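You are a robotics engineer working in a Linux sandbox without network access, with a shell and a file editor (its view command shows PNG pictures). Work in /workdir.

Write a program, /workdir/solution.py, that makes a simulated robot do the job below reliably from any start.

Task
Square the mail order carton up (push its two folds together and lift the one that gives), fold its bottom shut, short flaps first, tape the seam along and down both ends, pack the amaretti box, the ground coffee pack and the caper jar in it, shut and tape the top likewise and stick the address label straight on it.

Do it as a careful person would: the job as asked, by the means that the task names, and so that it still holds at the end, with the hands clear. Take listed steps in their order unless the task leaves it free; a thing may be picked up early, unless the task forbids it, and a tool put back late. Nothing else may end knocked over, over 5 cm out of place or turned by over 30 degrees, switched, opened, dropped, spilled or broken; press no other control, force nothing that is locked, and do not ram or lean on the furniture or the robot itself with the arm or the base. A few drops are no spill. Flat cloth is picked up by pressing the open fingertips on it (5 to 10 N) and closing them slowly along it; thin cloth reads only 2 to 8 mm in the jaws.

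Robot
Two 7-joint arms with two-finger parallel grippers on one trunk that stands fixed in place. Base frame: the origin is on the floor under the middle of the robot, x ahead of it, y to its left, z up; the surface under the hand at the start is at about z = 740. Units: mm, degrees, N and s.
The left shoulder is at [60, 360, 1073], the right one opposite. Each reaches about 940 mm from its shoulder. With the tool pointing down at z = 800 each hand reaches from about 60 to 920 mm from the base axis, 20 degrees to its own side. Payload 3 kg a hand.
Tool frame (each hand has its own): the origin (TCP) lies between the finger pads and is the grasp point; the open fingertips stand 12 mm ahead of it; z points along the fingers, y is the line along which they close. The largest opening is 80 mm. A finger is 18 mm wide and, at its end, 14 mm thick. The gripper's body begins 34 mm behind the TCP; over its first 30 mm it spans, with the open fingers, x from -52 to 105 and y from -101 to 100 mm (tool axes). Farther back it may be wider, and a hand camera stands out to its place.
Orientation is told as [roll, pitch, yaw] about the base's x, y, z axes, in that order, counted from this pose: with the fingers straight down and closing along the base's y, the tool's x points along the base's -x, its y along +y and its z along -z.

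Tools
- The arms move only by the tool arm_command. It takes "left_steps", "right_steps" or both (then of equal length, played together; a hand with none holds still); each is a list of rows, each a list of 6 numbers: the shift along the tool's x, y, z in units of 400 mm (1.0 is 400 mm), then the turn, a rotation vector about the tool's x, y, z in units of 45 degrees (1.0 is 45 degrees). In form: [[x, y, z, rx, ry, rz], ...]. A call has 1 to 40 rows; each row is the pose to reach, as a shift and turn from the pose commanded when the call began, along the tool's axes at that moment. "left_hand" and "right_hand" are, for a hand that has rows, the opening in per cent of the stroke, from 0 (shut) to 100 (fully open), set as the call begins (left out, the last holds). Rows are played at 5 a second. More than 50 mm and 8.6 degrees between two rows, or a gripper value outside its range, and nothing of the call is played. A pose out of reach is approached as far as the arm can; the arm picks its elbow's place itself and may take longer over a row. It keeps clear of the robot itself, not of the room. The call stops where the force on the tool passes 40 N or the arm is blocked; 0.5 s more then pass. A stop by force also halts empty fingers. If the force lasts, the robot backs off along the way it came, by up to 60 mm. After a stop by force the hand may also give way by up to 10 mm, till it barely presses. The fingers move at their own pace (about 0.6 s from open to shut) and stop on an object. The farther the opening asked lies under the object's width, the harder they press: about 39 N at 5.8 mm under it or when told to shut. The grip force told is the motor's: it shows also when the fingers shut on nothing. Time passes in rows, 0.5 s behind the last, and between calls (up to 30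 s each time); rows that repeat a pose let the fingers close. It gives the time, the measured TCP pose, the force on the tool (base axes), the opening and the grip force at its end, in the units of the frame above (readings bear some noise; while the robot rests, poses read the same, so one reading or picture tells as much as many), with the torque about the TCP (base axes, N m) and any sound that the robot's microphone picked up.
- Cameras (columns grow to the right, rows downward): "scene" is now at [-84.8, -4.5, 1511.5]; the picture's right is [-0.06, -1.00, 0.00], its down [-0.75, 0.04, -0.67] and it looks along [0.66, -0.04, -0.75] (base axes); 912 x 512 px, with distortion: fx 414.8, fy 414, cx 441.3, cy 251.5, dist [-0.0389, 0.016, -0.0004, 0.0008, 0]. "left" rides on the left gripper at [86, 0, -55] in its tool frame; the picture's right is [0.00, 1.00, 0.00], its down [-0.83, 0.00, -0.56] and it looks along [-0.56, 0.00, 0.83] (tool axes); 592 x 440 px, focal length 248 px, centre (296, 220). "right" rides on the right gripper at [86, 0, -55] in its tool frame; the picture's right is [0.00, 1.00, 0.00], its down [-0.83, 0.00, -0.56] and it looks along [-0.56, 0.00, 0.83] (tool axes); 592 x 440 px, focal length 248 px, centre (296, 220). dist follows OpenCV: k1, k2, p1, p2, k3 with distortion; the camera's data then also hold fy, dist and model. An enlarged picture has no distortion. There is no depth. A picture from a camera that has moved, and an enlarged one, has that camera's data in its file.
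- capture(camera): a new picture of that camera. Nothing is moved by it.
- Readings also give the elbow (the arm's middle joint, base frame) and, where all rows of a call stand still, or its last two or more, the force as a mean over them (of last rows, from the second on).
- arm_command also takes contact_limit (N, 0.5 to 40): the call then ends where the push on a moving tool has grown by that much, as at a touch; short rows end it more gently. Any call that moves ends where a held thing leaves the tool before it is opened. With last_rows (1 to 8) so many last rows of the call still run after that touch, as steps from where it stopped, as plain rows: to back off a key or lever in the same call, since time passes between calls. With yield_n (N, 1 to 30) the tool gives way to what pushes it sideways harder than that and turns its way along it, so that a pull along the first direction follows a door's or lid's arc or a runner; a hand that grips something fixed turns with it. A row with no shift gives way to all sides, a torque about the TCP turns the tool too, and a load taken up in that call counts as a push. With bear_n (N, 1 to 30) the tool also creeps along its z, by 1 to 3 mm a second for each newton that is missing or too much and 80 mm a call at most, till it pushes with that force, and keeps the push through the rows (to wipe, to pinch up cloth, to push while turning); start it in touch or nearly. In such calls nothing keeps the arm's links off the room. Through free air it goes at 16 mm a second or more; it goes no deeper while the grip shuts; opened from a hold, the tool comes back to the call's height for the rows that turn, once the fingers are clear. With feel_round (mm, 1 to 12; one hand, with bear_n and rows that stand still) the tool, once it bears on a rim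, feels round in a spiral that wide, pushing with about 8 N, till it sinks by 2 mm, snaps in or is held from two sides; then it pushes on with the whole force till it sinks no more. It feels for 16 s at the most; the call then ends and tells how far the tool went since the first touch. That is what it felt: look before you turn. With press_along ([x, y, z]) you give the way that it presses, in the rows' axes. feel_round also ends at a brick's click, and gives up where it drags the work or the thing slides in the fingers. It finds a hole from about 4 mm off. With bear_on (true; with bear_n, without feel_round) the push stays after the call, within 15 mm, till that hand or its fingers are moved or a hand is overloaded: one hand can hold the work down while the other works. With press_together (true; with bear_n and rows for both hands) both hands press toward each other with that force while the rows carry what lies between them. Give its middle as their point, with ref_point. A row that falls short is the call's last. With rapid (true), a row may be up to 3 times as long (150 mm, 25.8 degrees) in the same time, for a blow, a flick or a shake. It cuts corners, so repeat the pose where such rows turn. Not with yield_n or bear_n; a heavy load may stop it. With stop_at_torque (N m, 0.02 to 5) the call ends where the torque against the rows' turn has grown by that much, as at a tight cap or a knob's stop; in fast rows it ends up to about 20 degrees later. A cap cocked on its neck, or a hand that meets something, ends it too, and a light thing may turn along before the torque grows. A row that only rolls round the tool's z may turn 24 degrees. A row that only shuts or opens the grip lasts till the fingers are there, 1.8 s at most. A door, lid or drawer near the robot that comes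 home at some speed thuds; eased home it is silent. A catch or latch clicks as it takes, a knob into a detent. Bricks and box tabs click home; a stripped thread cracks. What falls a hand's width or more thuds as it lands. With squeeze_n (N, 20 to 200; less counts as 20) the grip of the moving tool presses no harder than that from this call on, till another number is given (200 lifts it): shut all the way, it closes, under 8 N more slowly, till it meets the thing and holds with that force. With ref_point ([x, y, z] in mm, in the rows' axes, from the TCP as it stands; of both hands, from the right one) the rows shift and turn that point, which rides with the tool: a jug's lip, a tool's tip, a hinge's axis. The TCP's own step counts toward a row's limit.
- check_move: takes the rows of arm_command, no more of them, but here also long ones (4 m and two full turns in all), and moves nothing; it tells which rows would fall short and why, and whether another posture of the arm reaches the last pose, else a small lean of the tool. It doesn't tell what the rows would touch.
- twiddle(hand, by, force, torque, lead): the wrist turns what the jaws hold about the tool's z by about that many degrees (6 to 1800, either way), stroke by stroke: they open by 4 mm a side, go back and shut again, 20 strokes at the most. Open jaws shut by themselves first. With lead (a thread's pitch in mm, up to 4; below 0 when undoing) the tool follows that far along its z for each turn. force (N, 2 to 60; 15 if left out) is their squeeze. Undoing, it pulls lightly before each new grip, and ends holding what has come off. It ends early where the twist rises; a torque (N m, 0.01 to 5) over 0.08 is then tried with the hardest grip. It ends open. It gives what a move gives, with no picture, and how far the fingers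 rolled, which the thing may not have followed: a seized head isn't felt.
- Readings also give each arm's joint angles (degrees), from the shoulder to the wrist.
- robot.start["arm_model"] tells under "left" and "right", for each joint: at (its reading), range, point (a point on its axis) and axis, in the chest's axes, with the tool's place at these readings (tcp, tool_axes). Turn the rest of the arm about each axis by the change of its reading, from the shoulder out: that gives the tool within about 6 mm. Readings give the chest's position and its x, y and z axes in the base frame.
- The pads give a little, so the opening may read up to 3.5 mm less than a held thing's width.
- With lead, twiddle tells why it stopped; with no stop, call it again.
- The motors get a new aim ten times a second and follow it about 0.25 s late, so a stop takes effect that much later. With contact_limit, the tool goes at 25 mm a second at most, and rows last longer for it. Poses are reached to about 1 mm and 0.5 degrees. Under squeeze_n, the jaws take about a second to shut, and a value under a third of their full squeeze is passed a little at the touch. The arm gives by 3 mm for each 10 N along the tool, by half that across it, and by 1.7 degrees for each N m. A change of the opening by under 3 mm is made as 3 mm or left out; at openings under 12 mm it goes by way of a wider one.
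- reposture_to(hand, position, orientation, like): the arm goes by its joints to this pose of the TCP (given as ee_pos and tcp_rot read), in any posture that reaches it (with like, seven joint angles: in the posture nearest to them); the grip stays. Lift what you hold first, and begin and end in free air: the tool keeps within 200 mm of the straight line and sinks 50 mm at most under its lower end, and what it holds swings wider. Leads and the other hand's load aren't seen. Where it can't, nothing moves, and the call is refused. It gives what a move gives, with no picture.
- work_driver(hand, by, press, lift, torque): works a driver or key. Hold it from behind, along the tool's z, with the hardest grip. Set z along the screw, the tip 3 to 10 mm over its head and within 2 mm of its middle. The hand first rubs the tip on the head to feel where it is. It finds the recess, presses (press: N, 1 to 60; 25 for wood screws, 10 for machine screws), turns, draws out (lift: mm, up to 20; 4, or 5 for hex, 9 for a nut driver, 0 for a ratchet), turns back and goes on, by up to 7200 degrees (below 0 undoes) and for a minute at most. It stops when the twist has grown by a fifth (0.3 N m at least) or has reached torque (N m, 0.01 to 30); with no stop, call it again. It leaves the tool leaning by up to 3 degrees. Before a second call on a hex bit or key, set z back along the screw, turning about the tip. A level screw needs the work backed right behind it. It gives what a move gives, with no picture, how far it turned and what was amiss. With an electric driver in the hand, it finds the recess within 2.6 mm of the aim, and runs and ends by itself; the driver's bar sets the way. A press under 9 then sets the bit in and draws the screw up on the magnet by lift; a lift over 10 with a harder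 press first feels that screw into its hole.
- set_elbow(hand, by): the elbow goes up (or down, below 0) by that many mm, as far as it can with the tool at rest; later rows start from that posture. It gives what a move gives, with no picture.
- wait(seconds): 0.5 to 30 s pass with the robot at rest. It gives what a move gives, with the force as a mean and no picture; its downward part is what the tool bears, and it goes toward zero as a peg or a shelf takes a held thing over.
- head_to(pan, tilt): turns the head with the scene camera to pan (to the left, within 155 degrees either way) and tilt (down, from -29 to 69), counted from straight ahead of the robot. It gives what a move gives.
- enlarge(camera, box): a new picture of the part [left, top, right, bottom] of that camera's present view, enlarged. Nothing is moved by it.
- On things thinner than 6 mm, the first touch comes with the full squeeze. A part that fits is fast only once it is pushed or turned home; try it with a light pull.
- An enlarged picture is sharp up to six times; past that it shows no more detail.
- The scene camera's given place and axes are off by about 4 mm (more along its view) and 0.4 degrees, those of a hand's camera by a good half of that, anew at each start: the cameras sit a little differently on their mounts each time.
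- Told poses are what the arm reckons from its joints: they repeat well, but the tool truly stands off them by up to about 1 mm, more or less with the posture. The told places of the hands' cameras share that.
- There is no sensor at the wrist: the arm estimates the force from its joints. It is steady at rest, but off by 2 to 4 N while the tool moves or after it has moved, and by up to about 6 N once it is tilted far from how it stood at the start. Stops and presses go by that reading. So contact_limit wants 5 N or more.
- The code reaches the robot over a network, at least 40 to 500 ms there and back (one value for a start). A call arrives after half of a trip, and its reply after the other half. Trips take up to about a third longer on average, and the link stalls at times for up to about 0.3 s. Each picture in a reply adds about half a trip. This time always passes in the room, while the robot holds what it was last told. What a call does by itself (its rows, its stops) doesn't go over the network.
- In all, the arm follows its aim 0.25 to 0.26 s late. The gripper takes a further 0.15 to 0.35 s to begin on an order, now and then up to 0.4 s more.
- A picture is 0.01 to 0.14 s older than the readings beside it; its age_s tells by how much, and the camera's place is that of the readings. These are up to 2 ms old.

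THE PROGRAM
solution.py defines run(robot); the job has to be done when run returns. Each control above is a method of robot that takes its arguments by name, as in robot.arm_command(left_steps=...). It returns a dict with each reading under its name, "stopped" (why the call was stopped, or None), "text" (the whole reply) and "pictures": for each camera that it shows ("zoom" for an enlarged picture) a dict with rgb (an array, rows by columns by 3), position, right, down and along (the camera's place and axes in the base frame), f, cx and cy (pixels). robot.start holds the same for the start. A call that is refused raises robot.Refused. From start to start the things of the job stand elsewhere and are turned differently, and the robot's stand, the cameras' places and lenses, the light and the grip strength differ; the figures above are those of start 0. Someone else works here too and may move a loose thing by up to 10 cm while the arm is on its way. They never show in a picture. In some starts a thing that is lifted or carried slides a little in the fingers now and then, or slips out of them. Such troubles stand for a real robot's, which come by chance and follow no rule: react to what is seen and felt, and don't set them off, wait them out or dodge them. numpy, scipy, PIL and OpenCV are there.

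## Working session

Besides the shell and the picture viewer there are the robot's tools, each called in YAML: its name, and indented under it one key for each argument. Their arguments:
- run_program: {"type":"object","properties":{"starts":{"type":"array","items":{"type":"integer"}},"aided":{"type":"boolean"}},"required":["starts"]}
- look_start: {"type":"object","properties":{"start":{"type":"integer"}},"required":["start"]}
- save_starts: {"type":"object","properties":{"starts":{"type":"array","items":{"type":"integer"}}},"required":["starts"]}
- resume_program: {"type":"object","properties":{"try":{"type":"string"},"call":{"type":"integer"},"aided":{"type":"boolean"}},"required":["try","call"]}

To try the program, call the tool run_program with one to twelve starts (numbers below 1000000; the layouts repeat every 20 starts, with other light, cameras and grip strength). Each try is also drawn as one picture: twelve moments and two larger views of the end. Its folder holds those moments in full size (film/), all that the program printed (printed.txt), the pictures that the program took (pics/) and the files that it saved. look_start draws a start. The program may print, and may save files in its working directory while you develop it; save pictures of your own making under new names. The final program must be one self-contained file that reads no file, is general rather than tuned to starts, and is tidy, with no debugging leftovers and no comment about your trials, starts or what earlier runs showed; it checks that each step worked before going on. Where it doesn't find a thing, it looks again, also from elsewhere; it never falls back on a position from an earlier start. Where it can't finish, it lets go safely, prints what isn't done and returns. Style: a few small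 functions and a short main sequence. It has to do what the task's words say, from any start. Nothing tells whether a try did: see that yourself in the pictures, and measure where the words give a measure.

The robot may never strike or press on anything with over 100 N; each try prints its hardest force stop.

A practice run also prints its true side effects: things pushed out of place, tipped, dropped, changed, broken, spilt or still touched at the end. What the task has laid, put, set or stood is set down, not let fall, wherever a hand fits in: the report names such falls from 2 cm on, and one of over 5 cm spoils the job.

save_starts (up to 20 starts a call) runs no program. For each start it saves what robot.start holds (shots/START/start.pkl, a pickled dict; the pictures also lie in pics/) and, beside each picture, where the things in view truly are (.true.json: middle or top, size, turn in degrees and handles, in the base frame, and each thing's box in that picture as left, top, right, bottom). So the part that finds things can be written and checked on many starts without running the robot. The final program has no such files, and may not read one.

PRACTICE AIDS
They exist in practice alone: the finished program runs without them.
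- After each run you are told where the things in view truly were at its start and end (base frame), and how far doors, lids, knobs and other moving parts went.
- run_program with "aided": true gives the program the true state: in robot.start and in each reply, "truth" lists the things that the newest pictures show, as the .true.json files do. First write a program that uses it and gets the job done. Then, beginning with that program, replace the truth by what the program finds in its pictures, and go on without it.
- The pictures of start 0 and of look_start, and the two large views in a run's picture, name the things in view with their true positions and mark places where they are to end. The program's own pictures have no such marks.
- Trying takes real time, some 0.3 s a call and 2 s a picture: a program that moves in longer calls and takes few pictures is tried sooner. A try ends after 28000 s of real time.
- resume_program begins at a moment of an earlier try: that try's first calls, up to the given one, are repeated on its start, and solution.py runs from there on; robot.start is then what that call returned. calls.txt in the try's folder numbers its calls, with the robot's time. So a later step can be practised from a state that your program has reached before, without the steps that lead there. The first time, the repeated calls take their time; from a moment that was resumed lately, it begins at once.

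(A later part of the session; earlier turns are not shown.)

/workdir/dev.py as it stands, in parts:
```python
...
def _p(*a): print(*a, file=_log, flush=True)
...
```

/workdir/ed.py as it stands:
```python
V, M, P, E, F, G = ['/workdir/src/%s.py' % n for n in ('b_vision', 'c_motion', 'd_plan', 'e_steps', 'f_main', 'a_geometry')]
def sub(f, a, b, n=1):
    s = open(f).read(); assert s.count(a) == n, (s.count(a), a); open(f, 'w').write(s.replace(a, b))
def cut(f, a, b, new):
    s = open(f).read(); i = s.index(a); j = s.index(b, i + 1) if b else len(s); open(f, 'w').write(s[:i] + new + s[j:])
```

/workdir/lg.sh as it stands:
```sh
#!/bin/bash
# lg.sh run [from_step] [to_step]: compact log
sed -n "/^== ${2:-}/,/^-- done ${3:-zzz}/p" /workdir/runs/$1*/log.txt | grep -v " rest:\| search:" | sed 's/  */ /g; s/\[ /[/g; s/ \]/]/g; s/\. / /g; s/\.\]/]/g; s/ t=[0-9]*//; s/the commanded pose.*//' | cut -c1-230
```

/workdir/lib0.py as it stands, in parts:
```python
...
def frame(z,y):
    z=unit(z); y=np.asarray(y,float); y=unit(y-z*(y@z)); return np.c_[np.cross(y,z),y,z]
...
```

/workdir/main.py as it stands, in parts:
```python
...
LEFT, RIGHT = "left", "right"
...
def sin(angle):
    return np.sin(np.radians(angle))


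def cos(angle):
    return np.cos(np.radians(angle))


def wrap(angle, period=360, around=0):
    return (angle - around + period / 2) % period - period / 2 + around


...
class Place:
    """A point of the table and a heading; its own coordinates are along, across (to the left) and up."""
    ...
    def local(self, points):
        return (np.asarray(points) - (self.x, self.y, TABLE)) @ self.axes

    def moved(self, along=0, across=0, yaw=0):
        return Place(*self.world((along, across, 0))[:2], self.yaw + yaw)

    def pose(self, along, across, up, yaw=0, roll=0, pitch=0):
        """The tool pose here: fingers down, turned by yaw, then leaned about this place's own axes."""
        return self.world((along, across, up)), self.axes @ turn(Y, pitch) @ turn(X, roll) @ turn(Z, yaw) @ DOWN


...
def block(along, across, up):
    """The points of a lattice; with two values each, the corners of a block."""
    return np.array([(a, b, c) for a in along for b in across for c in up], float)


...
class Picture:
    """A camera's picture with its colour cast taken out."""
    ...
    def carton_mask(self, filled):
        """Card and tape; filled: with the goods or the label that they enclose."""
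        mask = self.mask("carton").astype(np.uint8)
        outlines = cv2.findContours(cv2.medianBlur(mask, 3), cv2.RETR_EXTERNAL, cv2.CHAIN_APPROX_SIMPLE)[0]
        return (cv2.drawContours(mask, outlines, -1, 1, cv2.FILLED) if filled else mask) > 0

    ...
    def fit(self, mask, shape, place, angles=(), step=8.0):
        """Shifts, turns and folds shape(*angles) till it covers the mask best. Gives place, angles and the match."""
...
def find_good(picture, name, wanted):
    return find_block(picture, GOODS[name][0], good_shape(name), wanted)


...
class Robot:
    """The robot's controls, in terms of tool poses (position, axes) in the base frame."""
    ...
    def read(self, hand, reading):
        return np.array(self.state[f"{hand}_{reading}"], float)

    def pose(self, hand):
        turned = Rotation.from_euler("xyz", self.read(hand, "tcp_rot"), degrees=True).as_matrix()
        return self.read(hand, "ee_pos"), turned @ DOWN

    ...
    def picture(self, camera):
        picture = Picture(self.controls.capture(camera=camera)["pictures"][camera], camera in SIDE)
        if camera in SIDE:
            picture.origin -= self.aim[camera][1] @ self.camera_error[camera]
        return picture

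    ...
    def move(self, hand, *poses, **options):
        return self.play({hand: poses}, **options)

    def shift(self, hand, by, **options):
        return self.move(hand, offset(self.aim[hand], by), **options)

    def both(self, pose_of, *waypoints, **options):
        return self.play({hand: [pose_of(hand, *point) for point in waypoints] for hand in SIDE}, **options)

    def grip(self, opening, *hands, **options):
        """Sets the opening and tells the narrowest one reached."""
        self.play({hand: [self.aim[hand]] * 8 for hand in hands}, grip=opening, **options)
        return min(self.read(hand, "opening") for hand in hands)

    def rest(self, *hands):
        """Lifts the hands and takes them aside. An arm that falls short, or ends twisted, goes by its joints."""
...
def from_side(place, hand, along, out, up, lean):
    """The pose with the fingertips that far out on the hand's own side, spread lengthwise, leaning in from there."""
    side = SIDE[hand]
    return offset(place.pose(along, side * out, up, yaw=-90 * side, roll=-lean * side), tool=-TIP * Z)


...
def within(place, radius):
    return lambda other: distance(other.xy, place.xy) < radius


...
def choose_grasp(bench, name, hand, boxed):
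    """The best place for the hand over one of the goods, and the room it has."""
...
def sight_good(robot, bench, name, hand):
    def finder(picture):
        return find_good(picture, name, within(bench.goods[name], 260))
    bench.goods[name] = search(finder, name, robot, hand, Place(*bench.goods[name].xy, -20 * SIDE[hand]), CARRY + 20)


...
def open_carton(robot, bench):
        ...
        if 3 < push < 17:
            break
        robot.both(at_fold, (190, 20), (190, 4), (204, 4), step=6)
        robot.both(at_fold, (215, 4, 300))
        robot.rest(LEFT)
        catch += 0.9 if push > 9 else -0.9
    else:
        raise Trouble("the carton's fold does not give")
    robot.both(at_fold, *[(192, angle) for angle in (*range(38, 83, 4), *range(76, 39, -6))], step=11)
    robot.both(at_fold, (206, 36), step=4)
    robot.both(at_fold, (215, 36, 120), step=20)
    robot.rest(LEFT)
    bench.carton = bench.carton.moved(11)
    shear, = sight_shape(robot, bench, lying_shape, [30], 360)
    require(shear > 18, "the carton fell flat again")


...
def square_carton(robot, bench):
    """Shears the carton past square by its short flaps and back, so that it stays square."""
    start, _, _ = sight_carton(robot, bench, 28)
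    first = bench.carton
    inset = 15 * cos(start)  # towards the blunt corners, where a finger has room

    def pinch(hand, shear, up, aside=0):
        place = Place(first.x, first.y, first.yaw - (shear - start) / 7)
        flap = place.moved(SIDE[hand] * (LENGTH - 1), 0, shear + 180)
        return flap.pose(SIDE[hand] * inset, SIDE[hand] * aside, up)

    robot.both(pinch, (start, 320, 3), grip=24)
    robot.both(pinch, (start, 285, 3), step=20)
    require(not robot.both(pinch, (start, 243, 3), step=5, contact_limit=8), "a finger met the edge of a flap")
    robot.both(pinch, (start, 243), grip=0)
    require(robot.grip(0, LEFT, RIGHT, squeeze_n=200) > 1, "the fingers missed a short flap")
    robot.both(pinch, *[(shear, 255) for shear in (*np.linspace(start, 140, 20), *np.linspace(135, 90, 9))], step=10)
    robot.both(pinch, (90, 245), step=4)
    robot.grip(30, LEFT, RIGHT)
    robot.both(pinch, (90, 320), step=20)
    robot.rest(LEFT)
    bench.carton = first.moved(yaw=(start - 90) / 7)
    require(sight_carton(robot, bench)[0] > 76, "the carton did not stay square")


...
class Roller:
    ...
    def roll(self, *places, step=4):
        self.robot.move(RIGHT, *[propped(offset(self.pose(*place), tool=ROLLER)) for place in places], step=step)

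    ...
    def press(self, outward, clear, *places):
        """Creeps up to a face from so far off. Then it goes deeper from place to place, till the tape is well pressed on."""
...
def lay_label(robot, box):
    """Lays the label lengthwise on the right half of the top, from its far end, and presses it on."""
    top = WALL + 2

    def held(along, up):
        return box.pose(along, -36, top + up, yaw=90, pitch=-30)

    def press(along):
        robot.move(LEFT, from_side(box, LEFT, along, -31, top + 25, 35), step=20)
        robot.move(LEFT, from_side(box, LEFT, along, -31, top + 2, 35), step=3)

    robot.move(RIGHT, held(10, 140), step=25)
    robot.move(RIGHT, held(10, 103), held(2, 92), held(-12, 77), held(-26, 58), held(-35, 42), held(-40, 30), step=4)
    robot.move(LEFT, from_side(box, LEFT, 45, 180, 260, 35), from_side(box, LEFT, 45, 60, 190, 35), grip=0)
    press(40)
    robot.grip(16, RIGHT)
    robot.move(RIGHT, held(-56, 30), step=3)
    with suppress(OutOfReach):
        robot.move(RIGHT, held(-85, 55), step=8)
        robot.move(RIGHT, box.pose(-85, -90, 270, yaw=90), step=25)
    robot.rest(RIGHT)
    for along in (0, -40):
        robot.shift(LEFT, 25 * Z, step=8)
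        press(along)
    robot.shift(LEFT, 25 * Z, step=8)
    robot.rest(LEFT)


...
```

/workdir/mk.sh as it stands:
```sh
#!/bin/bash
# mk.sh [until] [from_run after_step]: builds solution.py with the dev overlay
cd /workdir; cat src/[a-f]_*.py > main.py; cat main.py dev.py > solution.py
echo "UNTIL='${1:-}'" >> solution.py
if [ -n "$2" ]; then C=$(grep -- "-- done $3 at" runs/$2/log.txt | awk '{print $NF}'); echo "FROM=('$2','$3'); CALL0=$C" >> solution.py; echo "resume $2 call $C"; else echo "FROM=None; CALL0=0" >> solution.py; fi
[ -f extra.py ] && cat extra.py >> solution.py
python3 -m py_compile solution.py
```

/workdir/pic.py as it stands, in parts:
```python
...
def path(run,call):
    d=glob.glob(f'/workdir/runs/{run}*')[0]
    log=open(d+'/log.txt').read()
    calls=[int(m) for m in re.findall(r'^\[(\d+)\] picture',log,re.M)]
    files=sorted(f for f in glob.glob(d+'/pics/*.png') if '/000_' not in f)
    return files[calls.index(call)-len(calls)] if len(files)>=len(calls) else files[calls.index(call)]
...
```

View /workdir/v/m.png

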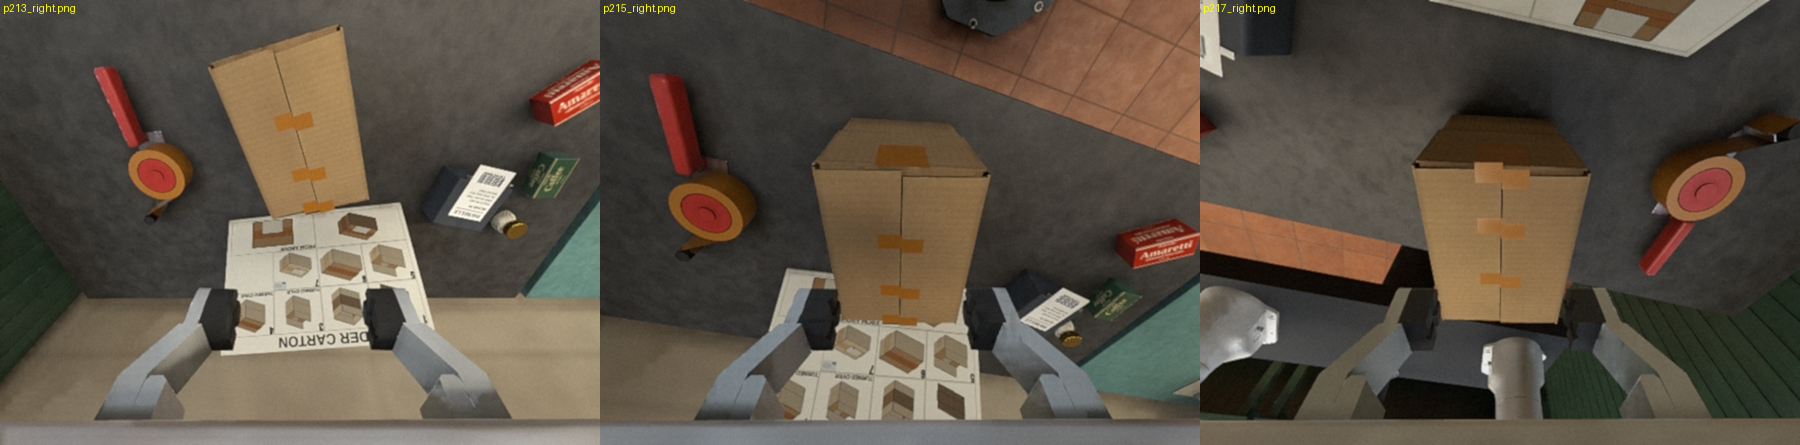

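```bash
cd /workdir; for r in 065_start5 065_start6 065_start4; do echo $r; grep -E "run_tape:10(54|55|56|59|63)|push .* at \((103|95)" runs/$r/log.txt | sed 's/  */ /g; s/\[ /[/g; s/ \]/]/g' | awk '/push/{printf "%s@%s ", $2, $NF; next} /run_tape:1055/{next} {print ""; print $2,$5,$6,$7,$11,$12,$13,$14,$15,$16}' ; echo; done; grep -n "roller.roll\|roller.press" main.py
```

```text
065_start5

run_tape:1054 p[726.4 -117.2 1062.6] F[4.8 -1. -3.3] T[10 11 62]

run_tape:1056 p[653.4 -138.5 1134.1] F[4.4 1.4 -5.1] T[34 24 48]
-5.1@10.5] -5.6@9.] -5.0@7.5] -2.3@6.] -2.7@4.5] -3.9@3.] 
run_tape:1059 p[486.1 -185.7 966.9] F[0.1 -0.5 -1.1] T[12 10 -7]

run_tape:1063 p[565.4 -101.3 953.3] F[0.5 0.8 0.4] T[11 25 -27]

run_tape:1054 p[724. -115.1 1062.5] F[4.1 1.2 -2.] T[-10 8 54]

run_tape:1056 p[654.9 -135.7 1134.3] F[4.5 -1.4 -4.8] T[33 40 36]
-4.5@10.5] -4.4@9.] -2.8@7.5] -2.8@6.] -2.5@4.5] 1.0@3.] 1.2@2.6] 2.5@2.3] 
run_tape:1059 p[486. -183.2 967.6] F[-0.2 0.4 -0.6] T[-25 0 -14]

run_tape:1063 p[564.9 -98.8 953.5] F[1. 1.3 -0.5] T[-3 5 -21]

run_tape:1054 p[733.9 -104.6 985.] F[4.2 -0.9 -3.4] T[14 13 39]

run_tape:1056 p[661.9 -125.4 1056.3] F[5. -0.6 -3.1] T[12 29 49]
-3.5@10.5] -3.6@9.] -3.9@7.5] 0.3@6.] 4.3@4.9] 5.3@4.9] 
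run_tape:1059 p[493.7 -175.2 891.2] F[0.6 -0.8 -0.7] T[9 9 -20]

run_tape:1063 p[572.5 -89.1 878.] F[1. 0.3 0.] T[18 -1 6]

065_start6

run_tape:1054 p[733.4 -123.7 1062.4] F[-0.3 1.2 -7.7] T[-4 30 41]

run_tape:1056 p[659.5 -143.8 1133.7] F[-0.8 1.1 -5.4] T[-29 40 15]
-5.5@10.5] -5.4@9.] -4.9@7.5] -4.8@6.] -5.6@4.5] -5.1@3.] -5.1@1.5] -5.1@0.] -1.9@-1.5] 3.5@-3.] 1.9@-3.] 
run_tape:1059 p[492.6 -188.9 966.8] F[1.2 -0.8 0.1] T[-13 32 -18]

run_tape:1063 p[573.7 -106. 952.5] F[0.7 0.4 -0.9] T[-13 15 -18]

run_tape:1054 p[741.9 -118. 987.7] F[0.7 -0.4 -6.1] T[-11 51 44]

run_tape:1056 p[669.6 -136. 1058.3] F[0. 2.5 -6.3] T[-18 44 39]
-6.3@10.5] -6.5@9.] -6.2@7.5] -6.5@6.] -6.4@4.5] -6.6@3.] -3.7@1.5] 0.1@0.] 0.2@0.] 
run_tape:1059 p[501.8 -180. 893.2] F[1.5 -1. -0.9] T[-15 31 -10]

run_tape:1063 p[584. -97. 878.3] F[1.4 0.4 -0.8] T[-7 18 -25]

065_start4

run_tape:1054 p[702.8 -103.8 1061.8] F[0.3 0.3 -2.6] T[-11 -10 3]

run_tape:1056 p[632.9 -128.5 1134.2] F[1.3 1.4 -1.2] T[-28 5 20]
-1.3@10.5] -1.2@9.] -0.9@7.5] -1.3@6.] -0.8@4.5] 0.0@3.] 3.6@1.5] 5.4@1.] 5.3@1.] 
run_tape:1059 p[467.9 -188. 967.9] F[0.5 0.1 -0.6] T[12 11 -21]

run_tape:1063 p[543. -97.5 953.8] F[1.4 0.5 -0.9] T[-15 2 -51]

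1054:    roller.roll((100, 90, 30, -250), (150, 10, 10, -150), (150, -20, 0, -60), (145, -48, 0), step=30)
1055:    roller.press(X, 17, *[(116, up, 0) for up in (-48, -48, -48, -40, -31, -22, -13)])
1056:    roller.roll((116, 0, 0), (117, 7, 3), (114, 14, 6), (103, 20, 10))
1057:    roller.press(Z, 12, (103, 10, 10), (95, 10, 10))
1058:    roller.roll((70, 10, 10), step=5)
1061:    roller.roll((-80, 10, 12), step=5)
1065:    roller.roll((-116, 10, 11), (-124, 14, 11), (-136, 11, 11), (-136, -4, 15), (-136, -10, 50))
1066:    roller.press(-X, 19, *[(-122, up, 50) for up in (-9, -9, -9, -17, -25, -33, -41, -49)])
1067:    roller.roll((-122, -50, 42), (-124, -50, 36), (-128, -50, 27))
```

```bash
cd /workdir; cat > tclear.py <<'E'
from main import *
from scipy.spatial import cKDTree
def bx(x,y,h): return block(*(np.linspace(a,b,int((b-a)/4)+2) for a,b in (x,y,(-h[1],-h[0]))))
def hand(op):
    p=[bx((-20,20),(-101,101),(34,105)),bx((-54,-32),(-16,16),(46,83)),bx((76,110),(-13,13),(49,75)),bx((30,82),(-13,13),(72,93)),bx((-9,9),(-op/2-14,op/2+14),(-12,34))]
    c=bx((-44,44),(-44,44),(108,200)); p.append(c[np.hypot(c[:,0],c[:,1])<=44])
    return np.concatenate(p)
box=Place(0,0); top=114
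def W(pose,op): return hand(op)@pose[1].T+pose[0]
for pitch in (30,):
  R=np.concatenate([W(box.pose(a,-36,top+30,yaw=90,pitch=-pitch),16) for a in (-40,-56)]); T=cKDTree(R)
  for (a,s,psi,lean) in [(40,-31,0,35),(48,-20,-25,30),(48,-20,-25,35),(48,-20,-20,40),(48,-20,-15,42),(45,-22,-20,45),(48,-20,-35,32),(48,-20,-20,48),(45,-20,-15,50)]:
    f=box.moved(a,s,psi); d=[]
    for up in (2,25,50):
        L=W(from_side(f,LEFT,0,0,top+up,lean),0); d.append(T.query(L)[0].min())
        if up==2:
            l=box.local(L[L[:,2]>0]); cam=box.local(hand(0)[hand(0)[:,0]>70]@from_side(f,LEFT,0,0,top+up,lean)[1].T+from_side(f,LEFT,0,0,top+up,lean)[0])
            o=np.maximum(np.c_[abs(cam[:,0])-114,abs(cam[:,1])-78,cam[:,2]-top],0); cc=np.linalg.norm(o,axis=1).min()
    print(pitch,a,s,psi,lean,np.round(d),'camera-carton %.0f'%cc)
E
python3 tclear.py
```

```text
30 40 -31 0 35 [0. 0. 0.] camera-carton 1
30 48 -20 -25 30 [4. 1. 5.] camera-carton 6
30 48 -20 -25 35 [11.  1.  8.] camera-carton 0
30 48 -20 -20 40 [17.  3. 10.] camera-carton 0
30 48 -20 -15 42 [19.  4. 11.] camera-carton 0
30 45 -22 -20 45 [22.  6. 10.] camera-carton 0
30 48 -20 -35 32 [9. 1. 6.] camera-carton 1
30 48 -20 -20 48 [28. 11. 16.] camera-carton 0
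30 45 -20 -15 50 [27. 12. 14.] camera-carton 0
```

```bash
cd /workdir; python3 - <<'E'
import re
s=open('tclear.py').read()
s=s.replace("bx((76,110),(-13,13),(49,75))","np.array([(x,y,-h) for t in np.linspace(0,1,8) for y in (-13,0,13) for x,h in ((95+15*t,49+21*t),(95-19*t,49+14*t))])")
s=re.sub(r"in \[\(40,-31,0,35\).*\]:","in [(40,-31,0,35),(45,-15,-10,50),(45,-15,0,50),(45,-15,-15,45),(48,-15,-15,50),(48,-12,-10,45),(45,-15,0,55),(45,-18,-10,55)]:",s)
s=s.replace("L=W(from_side(f,LEFT,0,0,top+up,lean),0)","L=W(from_side(f,LEFT,0,up-2,top+up,lean),0)")
open('tclear.py','w').write(s)
E
python3 tclear.py
```

```text
30 40 -31 0 35 [0. 0. 9.] camera-carton 3
30 45 -15 -10 50 [26. 30. 56.] camera-carton 9
30 45 -15 0 50 [13. 13. 37.] camera-carton 13
30 45 -15 -15 45 [25. 31. 58.] camera-carton 7
30 48 -15 -15 50 [31. 39. 65.] camera-carton 6
30 48 -12 -10 45 [24. 29. 56.] camera-carton 13
30 45 -15 0 55 [18. 17. 41.] camera-carton 11
30 45 -18 -10 55 [28. 32. 56.] camera-carton 5
```

```bash
cd /workdir; sed -n '/^def open_carton/,/^def stand/p' src_062/e_steps.py | tail -22; ./lg.sh 062_start1 open_carton zzz | grep -v "let_go\|REPOS" | head -14 | cut -c1-200; for r in runs/05[3-9]* runs/06*; do echo $r $(grep -A1 -h "picture right.* lw=" $r/log.txt | grep -B1 "saw carton" | head -4 | grep -o " lw=[0-9]*" | tr '\n' ' ') $(grep -h "square_carton" -B3 $r/log.txt | grep "saw carton" | head -1 | cut -d'[' -f2 | cut -c1-5); done 2>/dev/null
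```

```text
        robot.both(at_fold, (204, 2), (190, 2), (190, 9), (184, 9), step=2.5)
        robot.both(at_fold, (184, 12), (186, 16), (190, 25), (192, 35), step=6)
        push = (robot.force(LEFT) - robot.read(RIGHT, "ft_force")) @ frame.axes[:, 1] / 2
        if 3 < push < 17:
            break
        robot.both(at_fold, (190, 20), (190, 4), (204, 4), step=6)
        robot.both(at_fold, (215, 4, 300))
        robot.rest(LEFT)
        catch += 0.9 if push > 9 else -0.9
    else:
        raise Trouble("the carton's fold does not give")
    robot.both(at_fold, *[(192, angle) for angle in range(38, 83, 4)], step=11)
    robot.shift(RIGHT, frame.axes @ (0, -12, 12), step=4)
    robot.shift(RIGHT, frame.axes @ (0, -80, 30), step=8)
    robot.shift(LEFT, frame.axes @ (0, 20, 100), step=20)
    robot.rest(LEFT)
    bench.carton = bench.carton.moved(11)
    shear, = sight_shape(robot, bench, lying_shape, [30], 360)
    require(shear > 18, "the carton fell flat again")


def stand_carton_up(robot, bench):
== open_carton
[72] picture right bbf=0 btf=0 bw=178 fbf=0 ftf=0 lbf=0 ltf=0 lw=2 I[526.0, -209.0, 818.0] -116.0 
 saw flat carton (539.0 -295.5 63.6) err 1.9 2.9 -0.4 match 0.98
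[73] open_carton:776 l p[630.8 -111.1 829.8] r[0 -10 -116] F[-0.4 -1.5 2.2] T[18 -10 17] o60.9 g0 e1210 | r p[447.6 -480.5 831.6] r[0 -10 64] F[-0.2 1.1 0.6] T[0 -3 -11] o60.0 g0 e1308 
[74] open_carton:777 l p[632 -111.6 780.2] r[0 -8 -116] F[-2.8 0.2 12.9] T[132 -53 32] o60.9 g0 e1179 | r p[447.6 -479.9 775.6] r[0 -10 64] F[-1.2 1.6 0.7] T[-6 -2 -1] o60.0 g0 e1278 
[75] open_carton:778 l p[637.4 -108.3 772.3] r[1 -4 -115] F[-0.4 0.6 1] T[2 -11 2] o60.9 g0 e1172 | r p[448.6 -478.8 759.2] r[0 -10 64] F[1.7 1.2 -0.4] T[-17 22 -22] o60.0 g0 e1268 
!! TROUBLE <run_path>.Trouble: the arm was stopped: stopped in row 12 (left hand): the force on the tool passed its limit at 47 N (the readings are from after the stop); 
[76] picture scene bbf=0 btf=0 bw=178 fbf=0 ftf=0 lbf=0 ltf=0 lw=2 I[526.0, -209.0, 818.0] -116.0 
[86] picture right bbf=0 btf=0 bw=178 fbf=0 ftf=0 lbf=0 ltf=0 lw=2 I[526.0, -209.0, 818.0] -116.0 
 saw flat carton (538.4 -295.4 64.0) err 1.3 3.0 0.0 match 0.98
[87] open_carton:776 l p[629.9 -110.6 831.1] r[0 -10 -116] F[-0.3 -1.1 2.3] T[24 -10 -14] o60.9 g0 e1212 | r p[447.6 -481.7 834.2] r[0 -10 64] F[-1.2 0.8 1.6] T[-15 -15 -14] o60.0 g0 e1374 
[88] open_carton:777 l p[630.5 -110.9 782.4] r[0 -10 -116] F[0.3 -0.8 2.2] T[23 -1 7] o60.9 g0 e1184 | r p[448.1 -481.6 785.4] r[0 -10 64] F[-0.3 -0.7 0.1] T[0 -3 -11] o60.0 g0 e1345 
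!! TROUBLE <run_path>.Trouble: the arm was stopped: stopped in row 5 (left hand): the force on the tool passed its limit at 40 N (the readings are from after the stop); 
[89] picture scene bbf=0 btf=0 bw=178 fbf=0 ftf=0 lbf=0 ltf=0 lw=2 I[526.0, -209.0, 818.0] -116.0 
runs/053_start9 lw=87 lw=87
runs/054_start9 lw=87 lw=87
runs/055_start0 lw=37 lw=37 27.9
runs/055_start1 lw=39 lw=39
runs/055_start2 lw=38 lw=38
runs/055_start3 lw=32 lw=32 25.
runs/056_start3
runs/057_start0 lw=33 lw=33 22.
runs/057_start1
runs/057_start2 lw=22 lw=22 16.
runs/057_start3 lw=38 lw=38 28.
runs/058_start0 lw=87 lw=87
runs/059_start0
runs/060_start0 lw=87 lw=87
runs/061_start0
runs/062_start0 lw=33 lw=33 23.8
runs/062_start1
runs/062_start2 lw=21 lw=21 16.6
runs/062_start3 lw=38 lw=38 28.5
runs/063_start3 lw=87
runs/064_start3 lw=87 lw=87
runs/065_start1
runs/065_start4 lw=33 lw=33 25.9
runs/065_start5 lw=30 lw=30 21.4
runs/065_start6 lw=41 lw=41 33.2
```

```bash
cd /workdir; cp -r src src_065; python3 - <<'E'
from ed import *
sub(E,'''    robot.both(at_fold, *[(192, angle) for angle in (*range(38, 83, 4), *range(76, 39, -6))], step=11)
    robot.both(at_fold, (206, 36), step=4)
    robot.both(at_fold, (215, 36, 120), step=20)
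''','''    robot.both(at_fold, *[(192, angle) for angle in range(38, 83, 4)], step=11)
    robot.shift(RIGHT, frame.axes @ (0, -12, 12), step=4)
    robot.shift(RIGHT, frame.axes @ (0, -80, 30), step=8)
    robot.shift(LEFT, frame.axes @ (0, 20, 100), step=20)
''')
sub(E,'''    roller.press(Z, 12, (103, 10, 10), (95, 10, 10))
    roller.roll((70, 10, 10), step=5)
''','''    roller.press(Z, 12, *[(along, 10, 10) for along in (103, 103, 103, 103, 97, 91, 85)])
    roller.roll((70, 9, 10), step=5)
''')
sub(E,"roller.roll((-80, 10, 12), step=5)","roller.roll((-80, 9, 12), step=5)")
sub(E,'''    def press(along):
        robot.move(LEFT, from_side(box, LEFT, along, -31, top + 25, 35), step=20)
        robot.move(LEFT, from_side(box, LEFT, along, -31, top + 2, 35), step=3)
''','''    def press(along, across, lean):
        place = box.moved(along, across, -10)
        robot.move(LEFT, from_side(place, LEFT, 0, 23, top + 28, lean), from_side(place, LEFT, 0, 0, top + 16, lean), step=20)
        robot.move(LEFT, from_side(place, LEFT, 0, 0, top - 3 + 9 * sin(lean), lean), step=3)
''')
sub(E,'''from_side(box, LEFT, 45, 180, 260, 35), from_side(box, LEFT, 45, 60, 190, 35), grip=0)
    press(40)''','''from_side(box, LEFT, 55, 180, 260, 45), from_side(box, LEFT, 55, 70, 190, 45), grip=0)
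    press(46, -14, 45)''')
sub(E,'''    for along in (0, -40):
        robot.shift(LEFT, 25 * Z, step=8)
        press(along)
''','''    for along in (40, 2, -36):
        robot.shift(LEFT, 15 * Z, step=8)
        press(along, -36, 25)
''')
sub(E,'''    inset = 15 * cos(start)  # towards the blunt corners, where a finger has room
''','''    inset = 15 * cos(start)  # towards the blunt corners, where a finger has room
    aside = np.clip(19 - 41 * sin(start) / cos(start), 3, 9)  # sets the inner fingers midway between the flaps
''')
sub(E,"robot.both(pinch, (start, 320, 3), grip=24)","robot.both(pinch, (start, 320, aside), grip=24)")
sub(E,"robot.both(pinch, (start, 285, 3), step=20)","robot.both(pinch, (start, 285, aside), step=20)")
sub(E,"robot.both(pinch, (start, 243, 3), step=5","robot.both(pinch, (start, 243, aside), step=5")
E
cat > extra.py <<'E'
_both = Robot.both
def _b(s, f, *w, **k):
    r = _both(s, f, *w, **k)
    if f.__name__ == 'at_fold' and len(w) > 10: s.picture('scene')
    return r
Robot.both = _b
_mr = make_room
def make_room(robot, bench):
    name = 'amaretti box'
    sight_good(robot, bench, name, LEFT)
    grasp, _ = choose_grasp(bench, name, LEFT, False)
    robot.move(LEFT, grasp.pose(0, 0, 130), grip=68)
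    bench.goods[name] = find_good(robot.picture(LEFT), name, within(bench.goods[name], 20))
    grasp, _ = choose_grasp(bench, name, LEFT, False)
    robot.move(LEFT, grasp.pose(0, 0, 46), step=10)
    for o in (53, 52, 51, 50, 49.5, 49, 51):
        robot.grip(58, LEFT); robot.grip(o, LEFT, squeeze_n=20); _p('   GRIP', o, robot.read(LEFT, 'opening'), robot.read(LEFT, 'finger_force'))
    robot.grip(68, LEFT); robot.shift(LEFT, 80 * Z); robot.rest(LEFT)
    if abs(bench.goods[name].y - 326) > 10: _mr(robot, bench)
    else: raise RuntimeError('end of test')
STEPS = (make_room,) + STEPS[1:]
E
./mk.sh square_carton; python3 - <<'E'
import sys; sys.path.insert(0,'.')
from main import *
import json
def load(f):
    d=json.load(open(f+'.json')); d['rgb']=cv2.imread(f+'.png')[:,:,::-1]; return Picture(d,True)
for f,p in (('065_start4/p061_right',Place(528,-181,115)),('065_start5/p055_right',Place(551,-133,91)),('065_start1/p086_right',Place(549,-295,60)),('065_start1/p102_right',Place(549,-295,60)),('065_start6/p048_right',Place(556,-217,86))):
    pic=load('runs/'+f)
    for a in (10,20,30): 
        r=pic.fit(pic.carton_mask(False),lying_shape,p,[a],step=16); print(f,a,np.round([r[0].x,r[0].y,r[0].yaw,r[1][0],r[2]],2))
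E
```

```text
065_start4/p061_right 10 [ 528.   -179.    115.75    1.75    0.98]
065_start4/p061_right 20 [ 528.   -178.    115.      2.45    0.98]
065_start4/p061_right 30 [ 528.25 -179.    115.3     2.55    0.98]
065_start5/p055_right 10 [ 550.   -135.     91.      0.85    0.98]
065_start5/p055_right 20 [ 550.   -136.     91.     -0.55    0.98]
065_start5/p055_right 30 [ 550.   -135.     91.      0.9     0.98]
065_start1/p086_right 10 [ 550.   -300.75   61.2    -2.      0.98]
065_start1/p086_right 20 [ 549.75 -301.75   61.2    -2.8     0.98]
065_start1/p086_right 30 [ 549.75 -300.     60.6    -1.5     0.98]
065_start1/p102_right 10 [ 556.   -283.25   60.9    32.8     0.97]
065_start1/p102_right 20 [ 555.5  -283.25   60.3    33.05    0.98]
065_start1/p102_right 30 [ 556.   -283.     60.3    33.6     0.98]
065_start6/p048_right 10 [ 555.   -201.     86.9    44.2     0.99]
065_start6/p048_right 20 [ 555.   -201.     86.9    44.15    0.99]
065_start6/p048_right 30 [ 555.   -201.25   86.9    44.25    0.99]
```

run_program:
  starts: [5,2]
  aided: true

```text
start 5: the program ran to its end; ended at 107 s after 50 calls; force stops 0; side effects: parcel amaretti broken; picture: runs/066_start5/film.png
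truly, at the start (base frame, mm): mail order carton middle [600.0, -96.0, 742.0], turned -120.0 degrees; amaretti box middle [514.0, 325.0, 765.0], turned 129.0 degrees; mail order carton inside top [558.0, -71.0, 818.0], turned -120.0 degrees; ground coffee pack middle [455.0, 86.0, 762.0], turned -166.0 degrees; caper jar middle [554.0, 96.0, 770.0], turned -23.0 degrees; address label middle [693.0, 202.0, 815.0], turned -103.0 degrees; label feeder middle [718.0, 197.0, 777.0], turned -103.0 degrees; mail order carton back top flap middle [606.0, -273.0, 751.0], turned to 0.0 degrees (shut 90.0, open 0.0); mail order carton back wall middle [525.0, -226.0, 751.0], turned to 178.0 degrees (shut 90.0, open 0.0); mail order carton front top flap middle [682.0, -143.0, 742.0], turned to 0.0 degrees (shut 90.0, open 0.0); mail order carton left top flap middle [696.0, -111.0, 748.0], turned to 0.0 degrees (shut 90.0, open 0.0); mail order carton left wall middle [618.0, -66.0, 748.0], turned to 2.0 degrees (shut 90.0, open 0.0); mail order carton back bottom flap middle [444.0, -179.0, 751.0], turned to 0.0 degrees (shut 90.0, open 0.0); mail order carton front bottom flap middle [519.0, -49.0, 742.0], turned to 0.0 degrees (shut 90.0, open 0.0); mail order carton left bottom flap middle [540.0, -20.0, 748.0], turned to 0.0 degrees (shut 90.0, open 0.0); carton leaflet middle [873.0, -121.0, 873.0], turned -83.0 degrees
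truly, at the end (base frame, mm): mail order carton middle [600.0, -96.0, 742.0], turned -120.0 degrees; amaretti box middle [513.0, 325.0, 765.0], turned 129.0 degrees; mail order carton inside top [558.0, -71.0, 818.0], turned -120.0 degrees; ground coffee pack middle [455.0, 86.0, 762.0], turned -166.0 degrees; caper jar middle [554.0, 96.0, 770.0], turned -23.0 degrees; address label middle [693.0, 202.0, 815.0], turned -103.0 degrees; red tape gun middle [624.0, -469.0, 769.0], turned 4.0 degrees
truly, parts that move: mail order carton back top flap turns from 90 (shut) to 0 (open) degrees: 0 at the start, 0 to 0 on the way, 0 at the end; mail order carton back wall turns from 90 (shut) to 0 (open) degrees: 178 at the start, 178 to 178 on the way, 178 at the end; mail order carton front top flap turns from 90 (shut) to 0 (open) degrees: 0 at the start, 0 to 0 on the way, 0 at the end; mail order carton left top flap turns from 90 (shut) to 0 (open) degrees: 0 at the start, 0 to 0 on the way, 0 at the end; mail order carton left wall turns from 90 (shut) to 0 (open) degrees: 2 at the start, 2 to 2 on the way, 2 at the end; mail order carton back bottom flap turns from 90 (shut) to 0 (open) degrees: 0 at the start, 0 to 0 on the way, 0 at the end; mail order carton front bottom flap turns from 90 (shut) to 0 (open) degrees: 0 at the start, 0 to 0 on the way, 0 at the end; mail order carton left bottom flap turns from 90 (shut) to 0 (open) degrees: 0 at the start, 0 to 0 on the way, 0 at the end
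make_room: the arm was stopped: stopped in row 8 (left hand): the held thing left the tool; the commanded pose is now the measured one
FAILED in make_room call 49 RuntimeError('end of test')
clock 106.9 real 78 s

start 2: the program ran to its end; ended at 267 s after 111 calls; force stops 0; side effects: none; picture: runs/066_start2/film.png
truly, at the start (base frame, mm): mail order carton middle [697.0, -173.0, 742.0], turned -109.0 degrees; amaretti box middle [608.0, 103.0, 765.0], turned 94.0 degrees; mail order carton inside top [650.0, -157.0, 818.0], turned -109.0 degrees; ground coffee pack middle [705.0, 99.0, 762.0], turned -86.0 degrees; caper jar middle [637.0, 291.0, 770.0], turned 78.0 degrees; address label middle [803.0, 166.0, 815.0], turned -92.0 degrees; mail order carton back bottom flap middle [560.0, -286.0, 751.0], turned to 0.0 degrees (shut 90.0, open 0.0); mail order carton front bottom flap middle [608.0, -143.0, 742.0], turned to 0.0 degrees (shut 90.0, open 0.0); mail order carton back wall middle [649.0, -315.0, 751.0], turned to 178.0 degrees (shut 90.0, open 0.0); mail order carton left bottom flap middle [623.0, -111.0, 748.0], turned to 0.0 degrees (shut 90.0, open 0.0); mail order carton left wall middle [708.0, -140.0, 748.0], turned to 2.0 degrees (shut 90.0, open 0.0); mail order carton right bottom flap middle [553.0, -320.0, 744.0], turned to -0.0 degrees (shut 90.0, open 0.0); mail order carton back top flap middle [738.0, -345.0, 751.0], turned to 0.0 degrees (shut 90.0, open 0.0); mail order carton left top flap middle [793.0, -168.0, 748.0], turned to 0.0 degrees (shut 90.0, open 0.0); mail order carton front top flap middle [786.0, -203.0, 742.0], turned to 0.0 degrees (shut 90.0, open 0.0); label feeder middle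 [829.0, 165.0, 777.0], turned -92.0 degrees
truly, at the end (base frame, mm): mail order carton middle [560.0, -96.0, 871.0], turned -97.0 degrees; amaretti box middle [606.0, 160.0, 765.0], turned -180.0 degrees; mail order carton inside top [636.0, -105.0, 921.0], turned -97.0 degrees; ground coffee pack middle [756.0, 340.0, 762.0], turned 0.0 degrees; caper jar middle [637.0, 291.0, 770.0], turned 78.0 degrees; address label middle [803.0, 166.0, 815.0], turned -92.0 degrees; mail order carton front bottom flap middle [560.0, -96.0, 965.0], turned to 0.1 degrees (shut 90.0, open 0.0); mail order carton back bottom flap middle [712.0, -120.0, 965.0], turned to -0.6 degrees (shut 90.0, open 0.0); mail order carton right bottom flap middle [622.0, -218.0, 961.0], turned to 0.5 degrees (shut 90.0, open 0.0); mail order carton left bottom flap middle [649.0, 3.0, 961.0], turned to -0.0 degrees (shut 90.0, open 0.0); mail order carton back wall middle [711.0, -120.0, 871.0], turned to 92.3 degrees (shut 90.0, open 0.0); mail order carton right wall middle [622.0, -219.0, 871.0], turned to 87.7 degrees (shut 90.0, open 0.0); mail order carton left wall middle [649.0, 3.0, 871.0], turned to 87.7 degrees (shut 90.0, open 0.0); mail order carton front top flap middle [560.0, -96.0, 778.0], turned to 1.2 degrees (shut 90.0, open 0.0); mail order carton right top flap middle [622.0, -218.0, 782.0], turned to 0.9 degrees (shut 90.0, open 0.0); mail order carton back top flap middle [712.0, -120.0, 778.0], turned to -0.5 degrees (shut 90.0, open 0.0)
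truly, parts that move: mail order carton back bottom flap turns from 90 (shut) to 0 (open) degrees: 0 at the start, -13.6 to 0.2 on the way, -0.6 at the end; mail order carton front bottom flap turns from 90 (shut) to 0 (open) degrees: 0 at the start, 0 to 0.1 on the way, 0.1 at the end; mail order carton back wall turns from 90 (shut) to 0 (open) degrees: 178 at the start, 77.7 to 178 on the way, 92.3 at the end; mail order carton left bottom flap turns from 90 (shut) to 0 (open) degrees: 0 at the start, 0 to 0.8 on the way, -0 at the end; mail order carton left wall turns from 90 (shut) to 0 (open) degrees: 2 at the start, 2 to 102.3 on the way, 87.7 at the end; mail order carton right bottom flap turns from 90 (shut) to 0 (open) degrees: -0 at the start, -0.1 to 0.5 on the way, 0.5 at the end; mail order carton back top flap turns from 90 (shut) to 0 (open) degrees: 0 at the start, -0.6 to 0 on the way, -0.5 at the end; mail order carton left top flap turns from 90 (shut) to 0 (open) degrees: 0 at the start, -1.7 to 0 on the way, -1.4 at the end
reached square_carton call 111
clock 266.8 real 244 s
```

```bash
cd /workdir; for r in 066_start5 066_start2; do grep "GRIP\|TROUBLE" runs/$r/log.txt | cut -c1-100; done; ./lg.sh 066_start2 open_carton square_carton | cut -c1-190 | grep -v "stand_carton_up:"; grep -B3 -A2 TROUBLE runs/066_start5/log.txt | head -8 | cut -c1-200
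```

```text
   GRIP 53 52.8 0.0
   GRIP 52 52.1 0.4
   GRIP 51 51.3 4.2
!! TROUBLE <run_path>.Trouble: the arm was stopped: stopped in row 8 (left hand): the held thing lef
   GRIP 53 52.8 0.0
   GRIP 52 51.7 0.1
   GRIP 51 52.8 0.1
   GRIP 50 50.5 0.0
   GRIP 49.5 49.4 0.1
   GRIP 49 48.6 0.1
   GRIP 51 52.4 0.0
   GRIP 53 53.0 0.0
   GRIP 52 52.3 0.4
   GRIP 51 51.7 2.6
   GRIP 50 51.0 6.3
   GRIP 49.5 51.0 5.5
   GRIP 49 50.7 6.8
   GRIP 51 50.8 0.1
== open_carton
[71] picture right bbf=0 btf=0 bw=178 fbf=0 ftf=0 lbf=0 ltf=0 lw=2 I[594.0, -137.0, 818.0] -94.0 
 saw flat carton (637.5 -215.6 86.7) err -0.2 -0.7 0.7 match 0.97
[72] _b:1394 l p[651.1 -9.5 829] r[0 -10 -93] F[0 -0.7 0.6] T[4 16 3] o59.1 g0 e1253 | r p[625.6 -421.6 832.7] r[0 -10 86] F[1.4 0.2 0.6] T[-16 14 -5] o60.1 g0 e1322 
[73] _b:1394 l p[651 -9.3 771.4] r[0 -10 -93] F[-1.6 -0.4 1] T[9 -9 16] o59.1 g0 e1220 | r p[625.8 -422 776.7] r[0 -10 86] F[1.9 -0.6 1.5] T[-1 27 14] o60.1 g0 e1292 
[74] _b:1394 l p[652.6 -20.9 753.6] r[0 -9 -93] F[-1.2 16.9 3.6] T[20 1 -25] o59.3 g0 e1203 | r p[627.4 -408.8 778.4] r[0 -10 86] F[1.1 -17.2 2.3] T[-29 26 32] o60.1 g0 e1294 
[75] _b:1394 l p[649.6 -20.2 753.5] r[0 -10 -93] F[3.9 17.9 2.2] T[26 34 7] o59.3 g0 e1204 | r p[629.9 -381.1 843.6] r[0 -10 87] F[0.7 -14.3 7.7] T[-21 38 23] o59.9 g0 e1326 
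[76] open_carton:783 l p[649.5 -20.3 753.5] r[0 -10 -93] F[3.4 18.3 3.1] T[28 52 -8] o59.3 g0 e1204 | r p[629.9 -381.1 843.7] r[0 -10 87] F[0.7 -14.3 7.9] T[-22 36 24] o59.9 g0 e1326 
[77] _b:1394 l p[646.8 -25.7 754.9] r[0 -25 -93] F[-0.7 4.9 0.8] T[-4 12 21] o59.0 g0 e1200 | r p[633.5 -272.3 903.4] r[0 -10 87] F[1.2 -2.9 0.4] T[-12 21 8] o60.1 g0 e1346 
[78] picture scene bbf=0 btf=0 bw=77 fbf=0 ftf=0 lbf=0 ltf=0 lw=102 rbf=0 rw=102 C[637.5 -165.5 821] yaw 87.2 
[79] open_carton:793 r p[633.3 -283.7 915.2] r[0 -10 87] F[1.4 -1.7 -0.1] T[-10 25 9] o60.1 g0 e1352 
[80] open_carton:794 r p[628.1 -362.9 944.6] r[0 -10 87] F[1.5 1.5 -0.1] T[-11 24 2] o60.1 g0 e1363 
[81] open_carton:795 l p[646.7 -8 855.1] r[0 -24 -93] F[-1.6 -0.4 -0.6] T[1 -6 21] o59.1 g0 e1267 
[84] picture right bbf=0 btf=0 bw=136 fbf=0 ftf=0 lbf=0 ltf=0 lw=43 rbf=0 rw=43 C[634.5 -221.5 795.5] yaw 87.2 
 saw carton (634.2 -219.1 87.3) [45.8] match 0.98
-- done open_carton at call 84
== stand_carton_up
[86] picture right bbf=0 btf=0 bw=136 fbf=0 lbf=0 ltf=0 lw=43 rbf=0 rw=43 C[634.5 -221.5 795.5] yaw 87.2 
 saw carton (633.9 -219.1 87.5) [45.6] match 0.98
[97] picture right bbf=0 btf=0 bw=147 fbf=0 ftf=1 lbf=0 lw=32 rbf=0 rtf=1 rw=32 C[632.5 -107 871] yaw 89.2 
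 saw carton (635.5 -107.0 90.0) [33.7 0 -0.3] match 0.97
-- done stand_carton_up at call 97
== square_carton
[99] picture right bbf=0 btf=0 bw=147 fbf=0 ftf=1 lbf=0 lw=32 rbf=0 rtf=1 rw=32 C[632.5 -107 871] yaw 89.2 
 saw carton (635.0 -107.0 90.0) [33.3 -0.6 -0.4] match 0.95
[100] _b:1394 l p[645.4 -6.8 1059.4] r[0 0 -57] F[-0.3 0.6 0.4] T[4 18 -4] o24.4 g0 e1302 | r p[625.3 -209.6 1060.1] r[0 0 -56] F[1.4 0.5 1.1] T[-5 13 8] o24.1 g0 e1377 
[101] _b:1394 l p[644.7 -4.7 1025] r[0 0 -57] F[-0.1 -1.1 0.4] T[9 -5 3] o24.4 g0 e1298 | r p[625 -209 1025.5] r[0 0 -56] F[0.6 -0.5 -0.1] T[-4 21 2] o24.1 g0 e1372 
[102] _b:1394 l p[644.9 -4.9 982.8] r[0 0 -57] F[0.3 -0.9 0.4] T[17 8 -2] o24.4 g0 e1288 | r p[625.2 -209.1 983] r[0 0 -56] F[3.3 0.2 1.7] T[1 44 8] o24.1 g0 e1365 
[103] _b:1394 l p[642.8 -6.3 983.1] r[0 0 -57] F[-0.1 1.7 0.1] T[16 -5 17] o3.2 g33 e1288 | r p[627.7 -207.7 982.9] r[0 0 -57] F[0.4 -3.4 0] T[1 25 3] o3.2 g33 e1364 
[104] square_carton:842 l p[642.8 -6.3 983.1] r[0 0 -57] F[-0.4 1.8 0.2] T[17 -7 15] o3.2 g33 e1288 | r p[628 -207.4 982.7] r[0 0 -57] F[1.4 -3.8 0.7] T[9 34 6] o3.2 g33 e1363 
[105] _b:1394 l p[663.7 1.1 994.7] r[0 0 -8] F[0 2.9 0.6] T[28 1 -3] o3.2 g32 e1288 | r p[607.1 -215.6 995.5] r[0 0 -8] F[1.2 -2.9 0.5] T[-25 25 -2] o3.2 g33 e1375 
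[106] _b:1394 l p[663.6 0.9 985.1] r[0 0 -8] F[-0.6 2.3 1.4] T[19 -5 2] o3.4 g33 e1286 | r p[607 -215.8 984.8] r[0 0 -8] F[0.4 -1.5 0.6] T[-25 24 -5] o3.2 g32 e1373 
[107] square_carton:845 l p[663.2 0.4 985.6] r[0 0 -8] F[-0.4 -0.2 1.5] T[-3 3 -1] o30.4 g0 e1285 | r p[606.4 -214.6 985.6] r[0 0 -8] F[2.1 -1.3 0.3] T[15 30 12] o30.3 g0 e1373 
[108] _b:1394 l p[663.7 0.8 1060.2] r[0 0 -8] F[0.1 -0.5 0.8] T[26 9 -11] o30.4 g0 e1300 | r p[606.6 -215.5 1060] r[0 0 -8] F[1.2 -0.7 -0.4] T[4 13 -4] o30.3 g0 e1383 
[111] picture right bbf=0 btf=0 bw=92 fbf=0 ftf=1 lbf=0 lw=87 rbf=0 rtf=0 rw=87 C[635.5 -108 871] yaw 83.1 
 saw carton (637.8 -106.2 83.4) [87.9 -0.3 0] match 0.93
-- done square_carton at call 111
   GRIP 51 51.3 4.2
[19] make_room:1408 t=38 l p[510.6 328.1 786.4] r[  0   0 -52] F[-0.8  0.1 -0.1] T[15 -6 -1] o58.1 g0 e1343  
[20] make_room:1408 t=40 l p[510.5 328.1 786.6] r[  0   0 -52] F[-0.7  0.  -0.1] T[17 -3 -2] o49.0 g1 e1343  
!! TROUBLE <run_path>.Trouble: the arm was stopped: stopped in row 8 (left hand): the held thing left the tool; the commanded pose is now the measured one
[21] picture scene bbf=0 btf=0 bw=178 fbf=0 ftf=0 lbf=0 ltf=0 lw=2 rbf=0 I[558.0, -71.0, 818.0] -120.0 
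[22] let_go:458 t=43 l p[510.4 328.1 786.4] r[  0   0 -52] F[-0.8  0.  -0.1] T[16 -6 -1] o60.8 g0 e1343  
```

```bash
cd /workdir; cat > extra.py <<'E'
def survey(robot):
    robot.rest(LEFT, RIGHT); robot.picture('scene')
    T = robot.controls.T
    for name in ('amaretti box', 'ground coffee pack'):
        t = T[name]; w = t['size'][1]
        g = Place(*t['centre'][:2], wrap(t['yaw'], 180, -50))
        robot.move(LEFT, g.pose(0, 0, 200), g.pose(0, 0, 100), grip=w + 12)
        if robot.move(LEFT, g.pose(0, 0, 46), step=6, contact_limit=8): _p('blocked')
        out = []
        for o in np.arange(w - 0.5, w - 8, -0.5):
            try:
                robot.grip(o + 5 + (w - o) * 0.5, LEFT); robot.grip(o, LEFT)
            except Trouble as t: out.append('LOST')
            out.append('%.1f:%.1f/%.1f' % (o, robot.read(LEFT, 'opening'), robot.read(LEFT, 'finger_force')))
        _p('GRIP', name, ' '.join(out))
        robot.grip(w + 12, LEFT); robot.shift(LEFT, 120 * Z)
    raise RuntimeError('end')
E
./mk.sh
```

```text
(no output)
```

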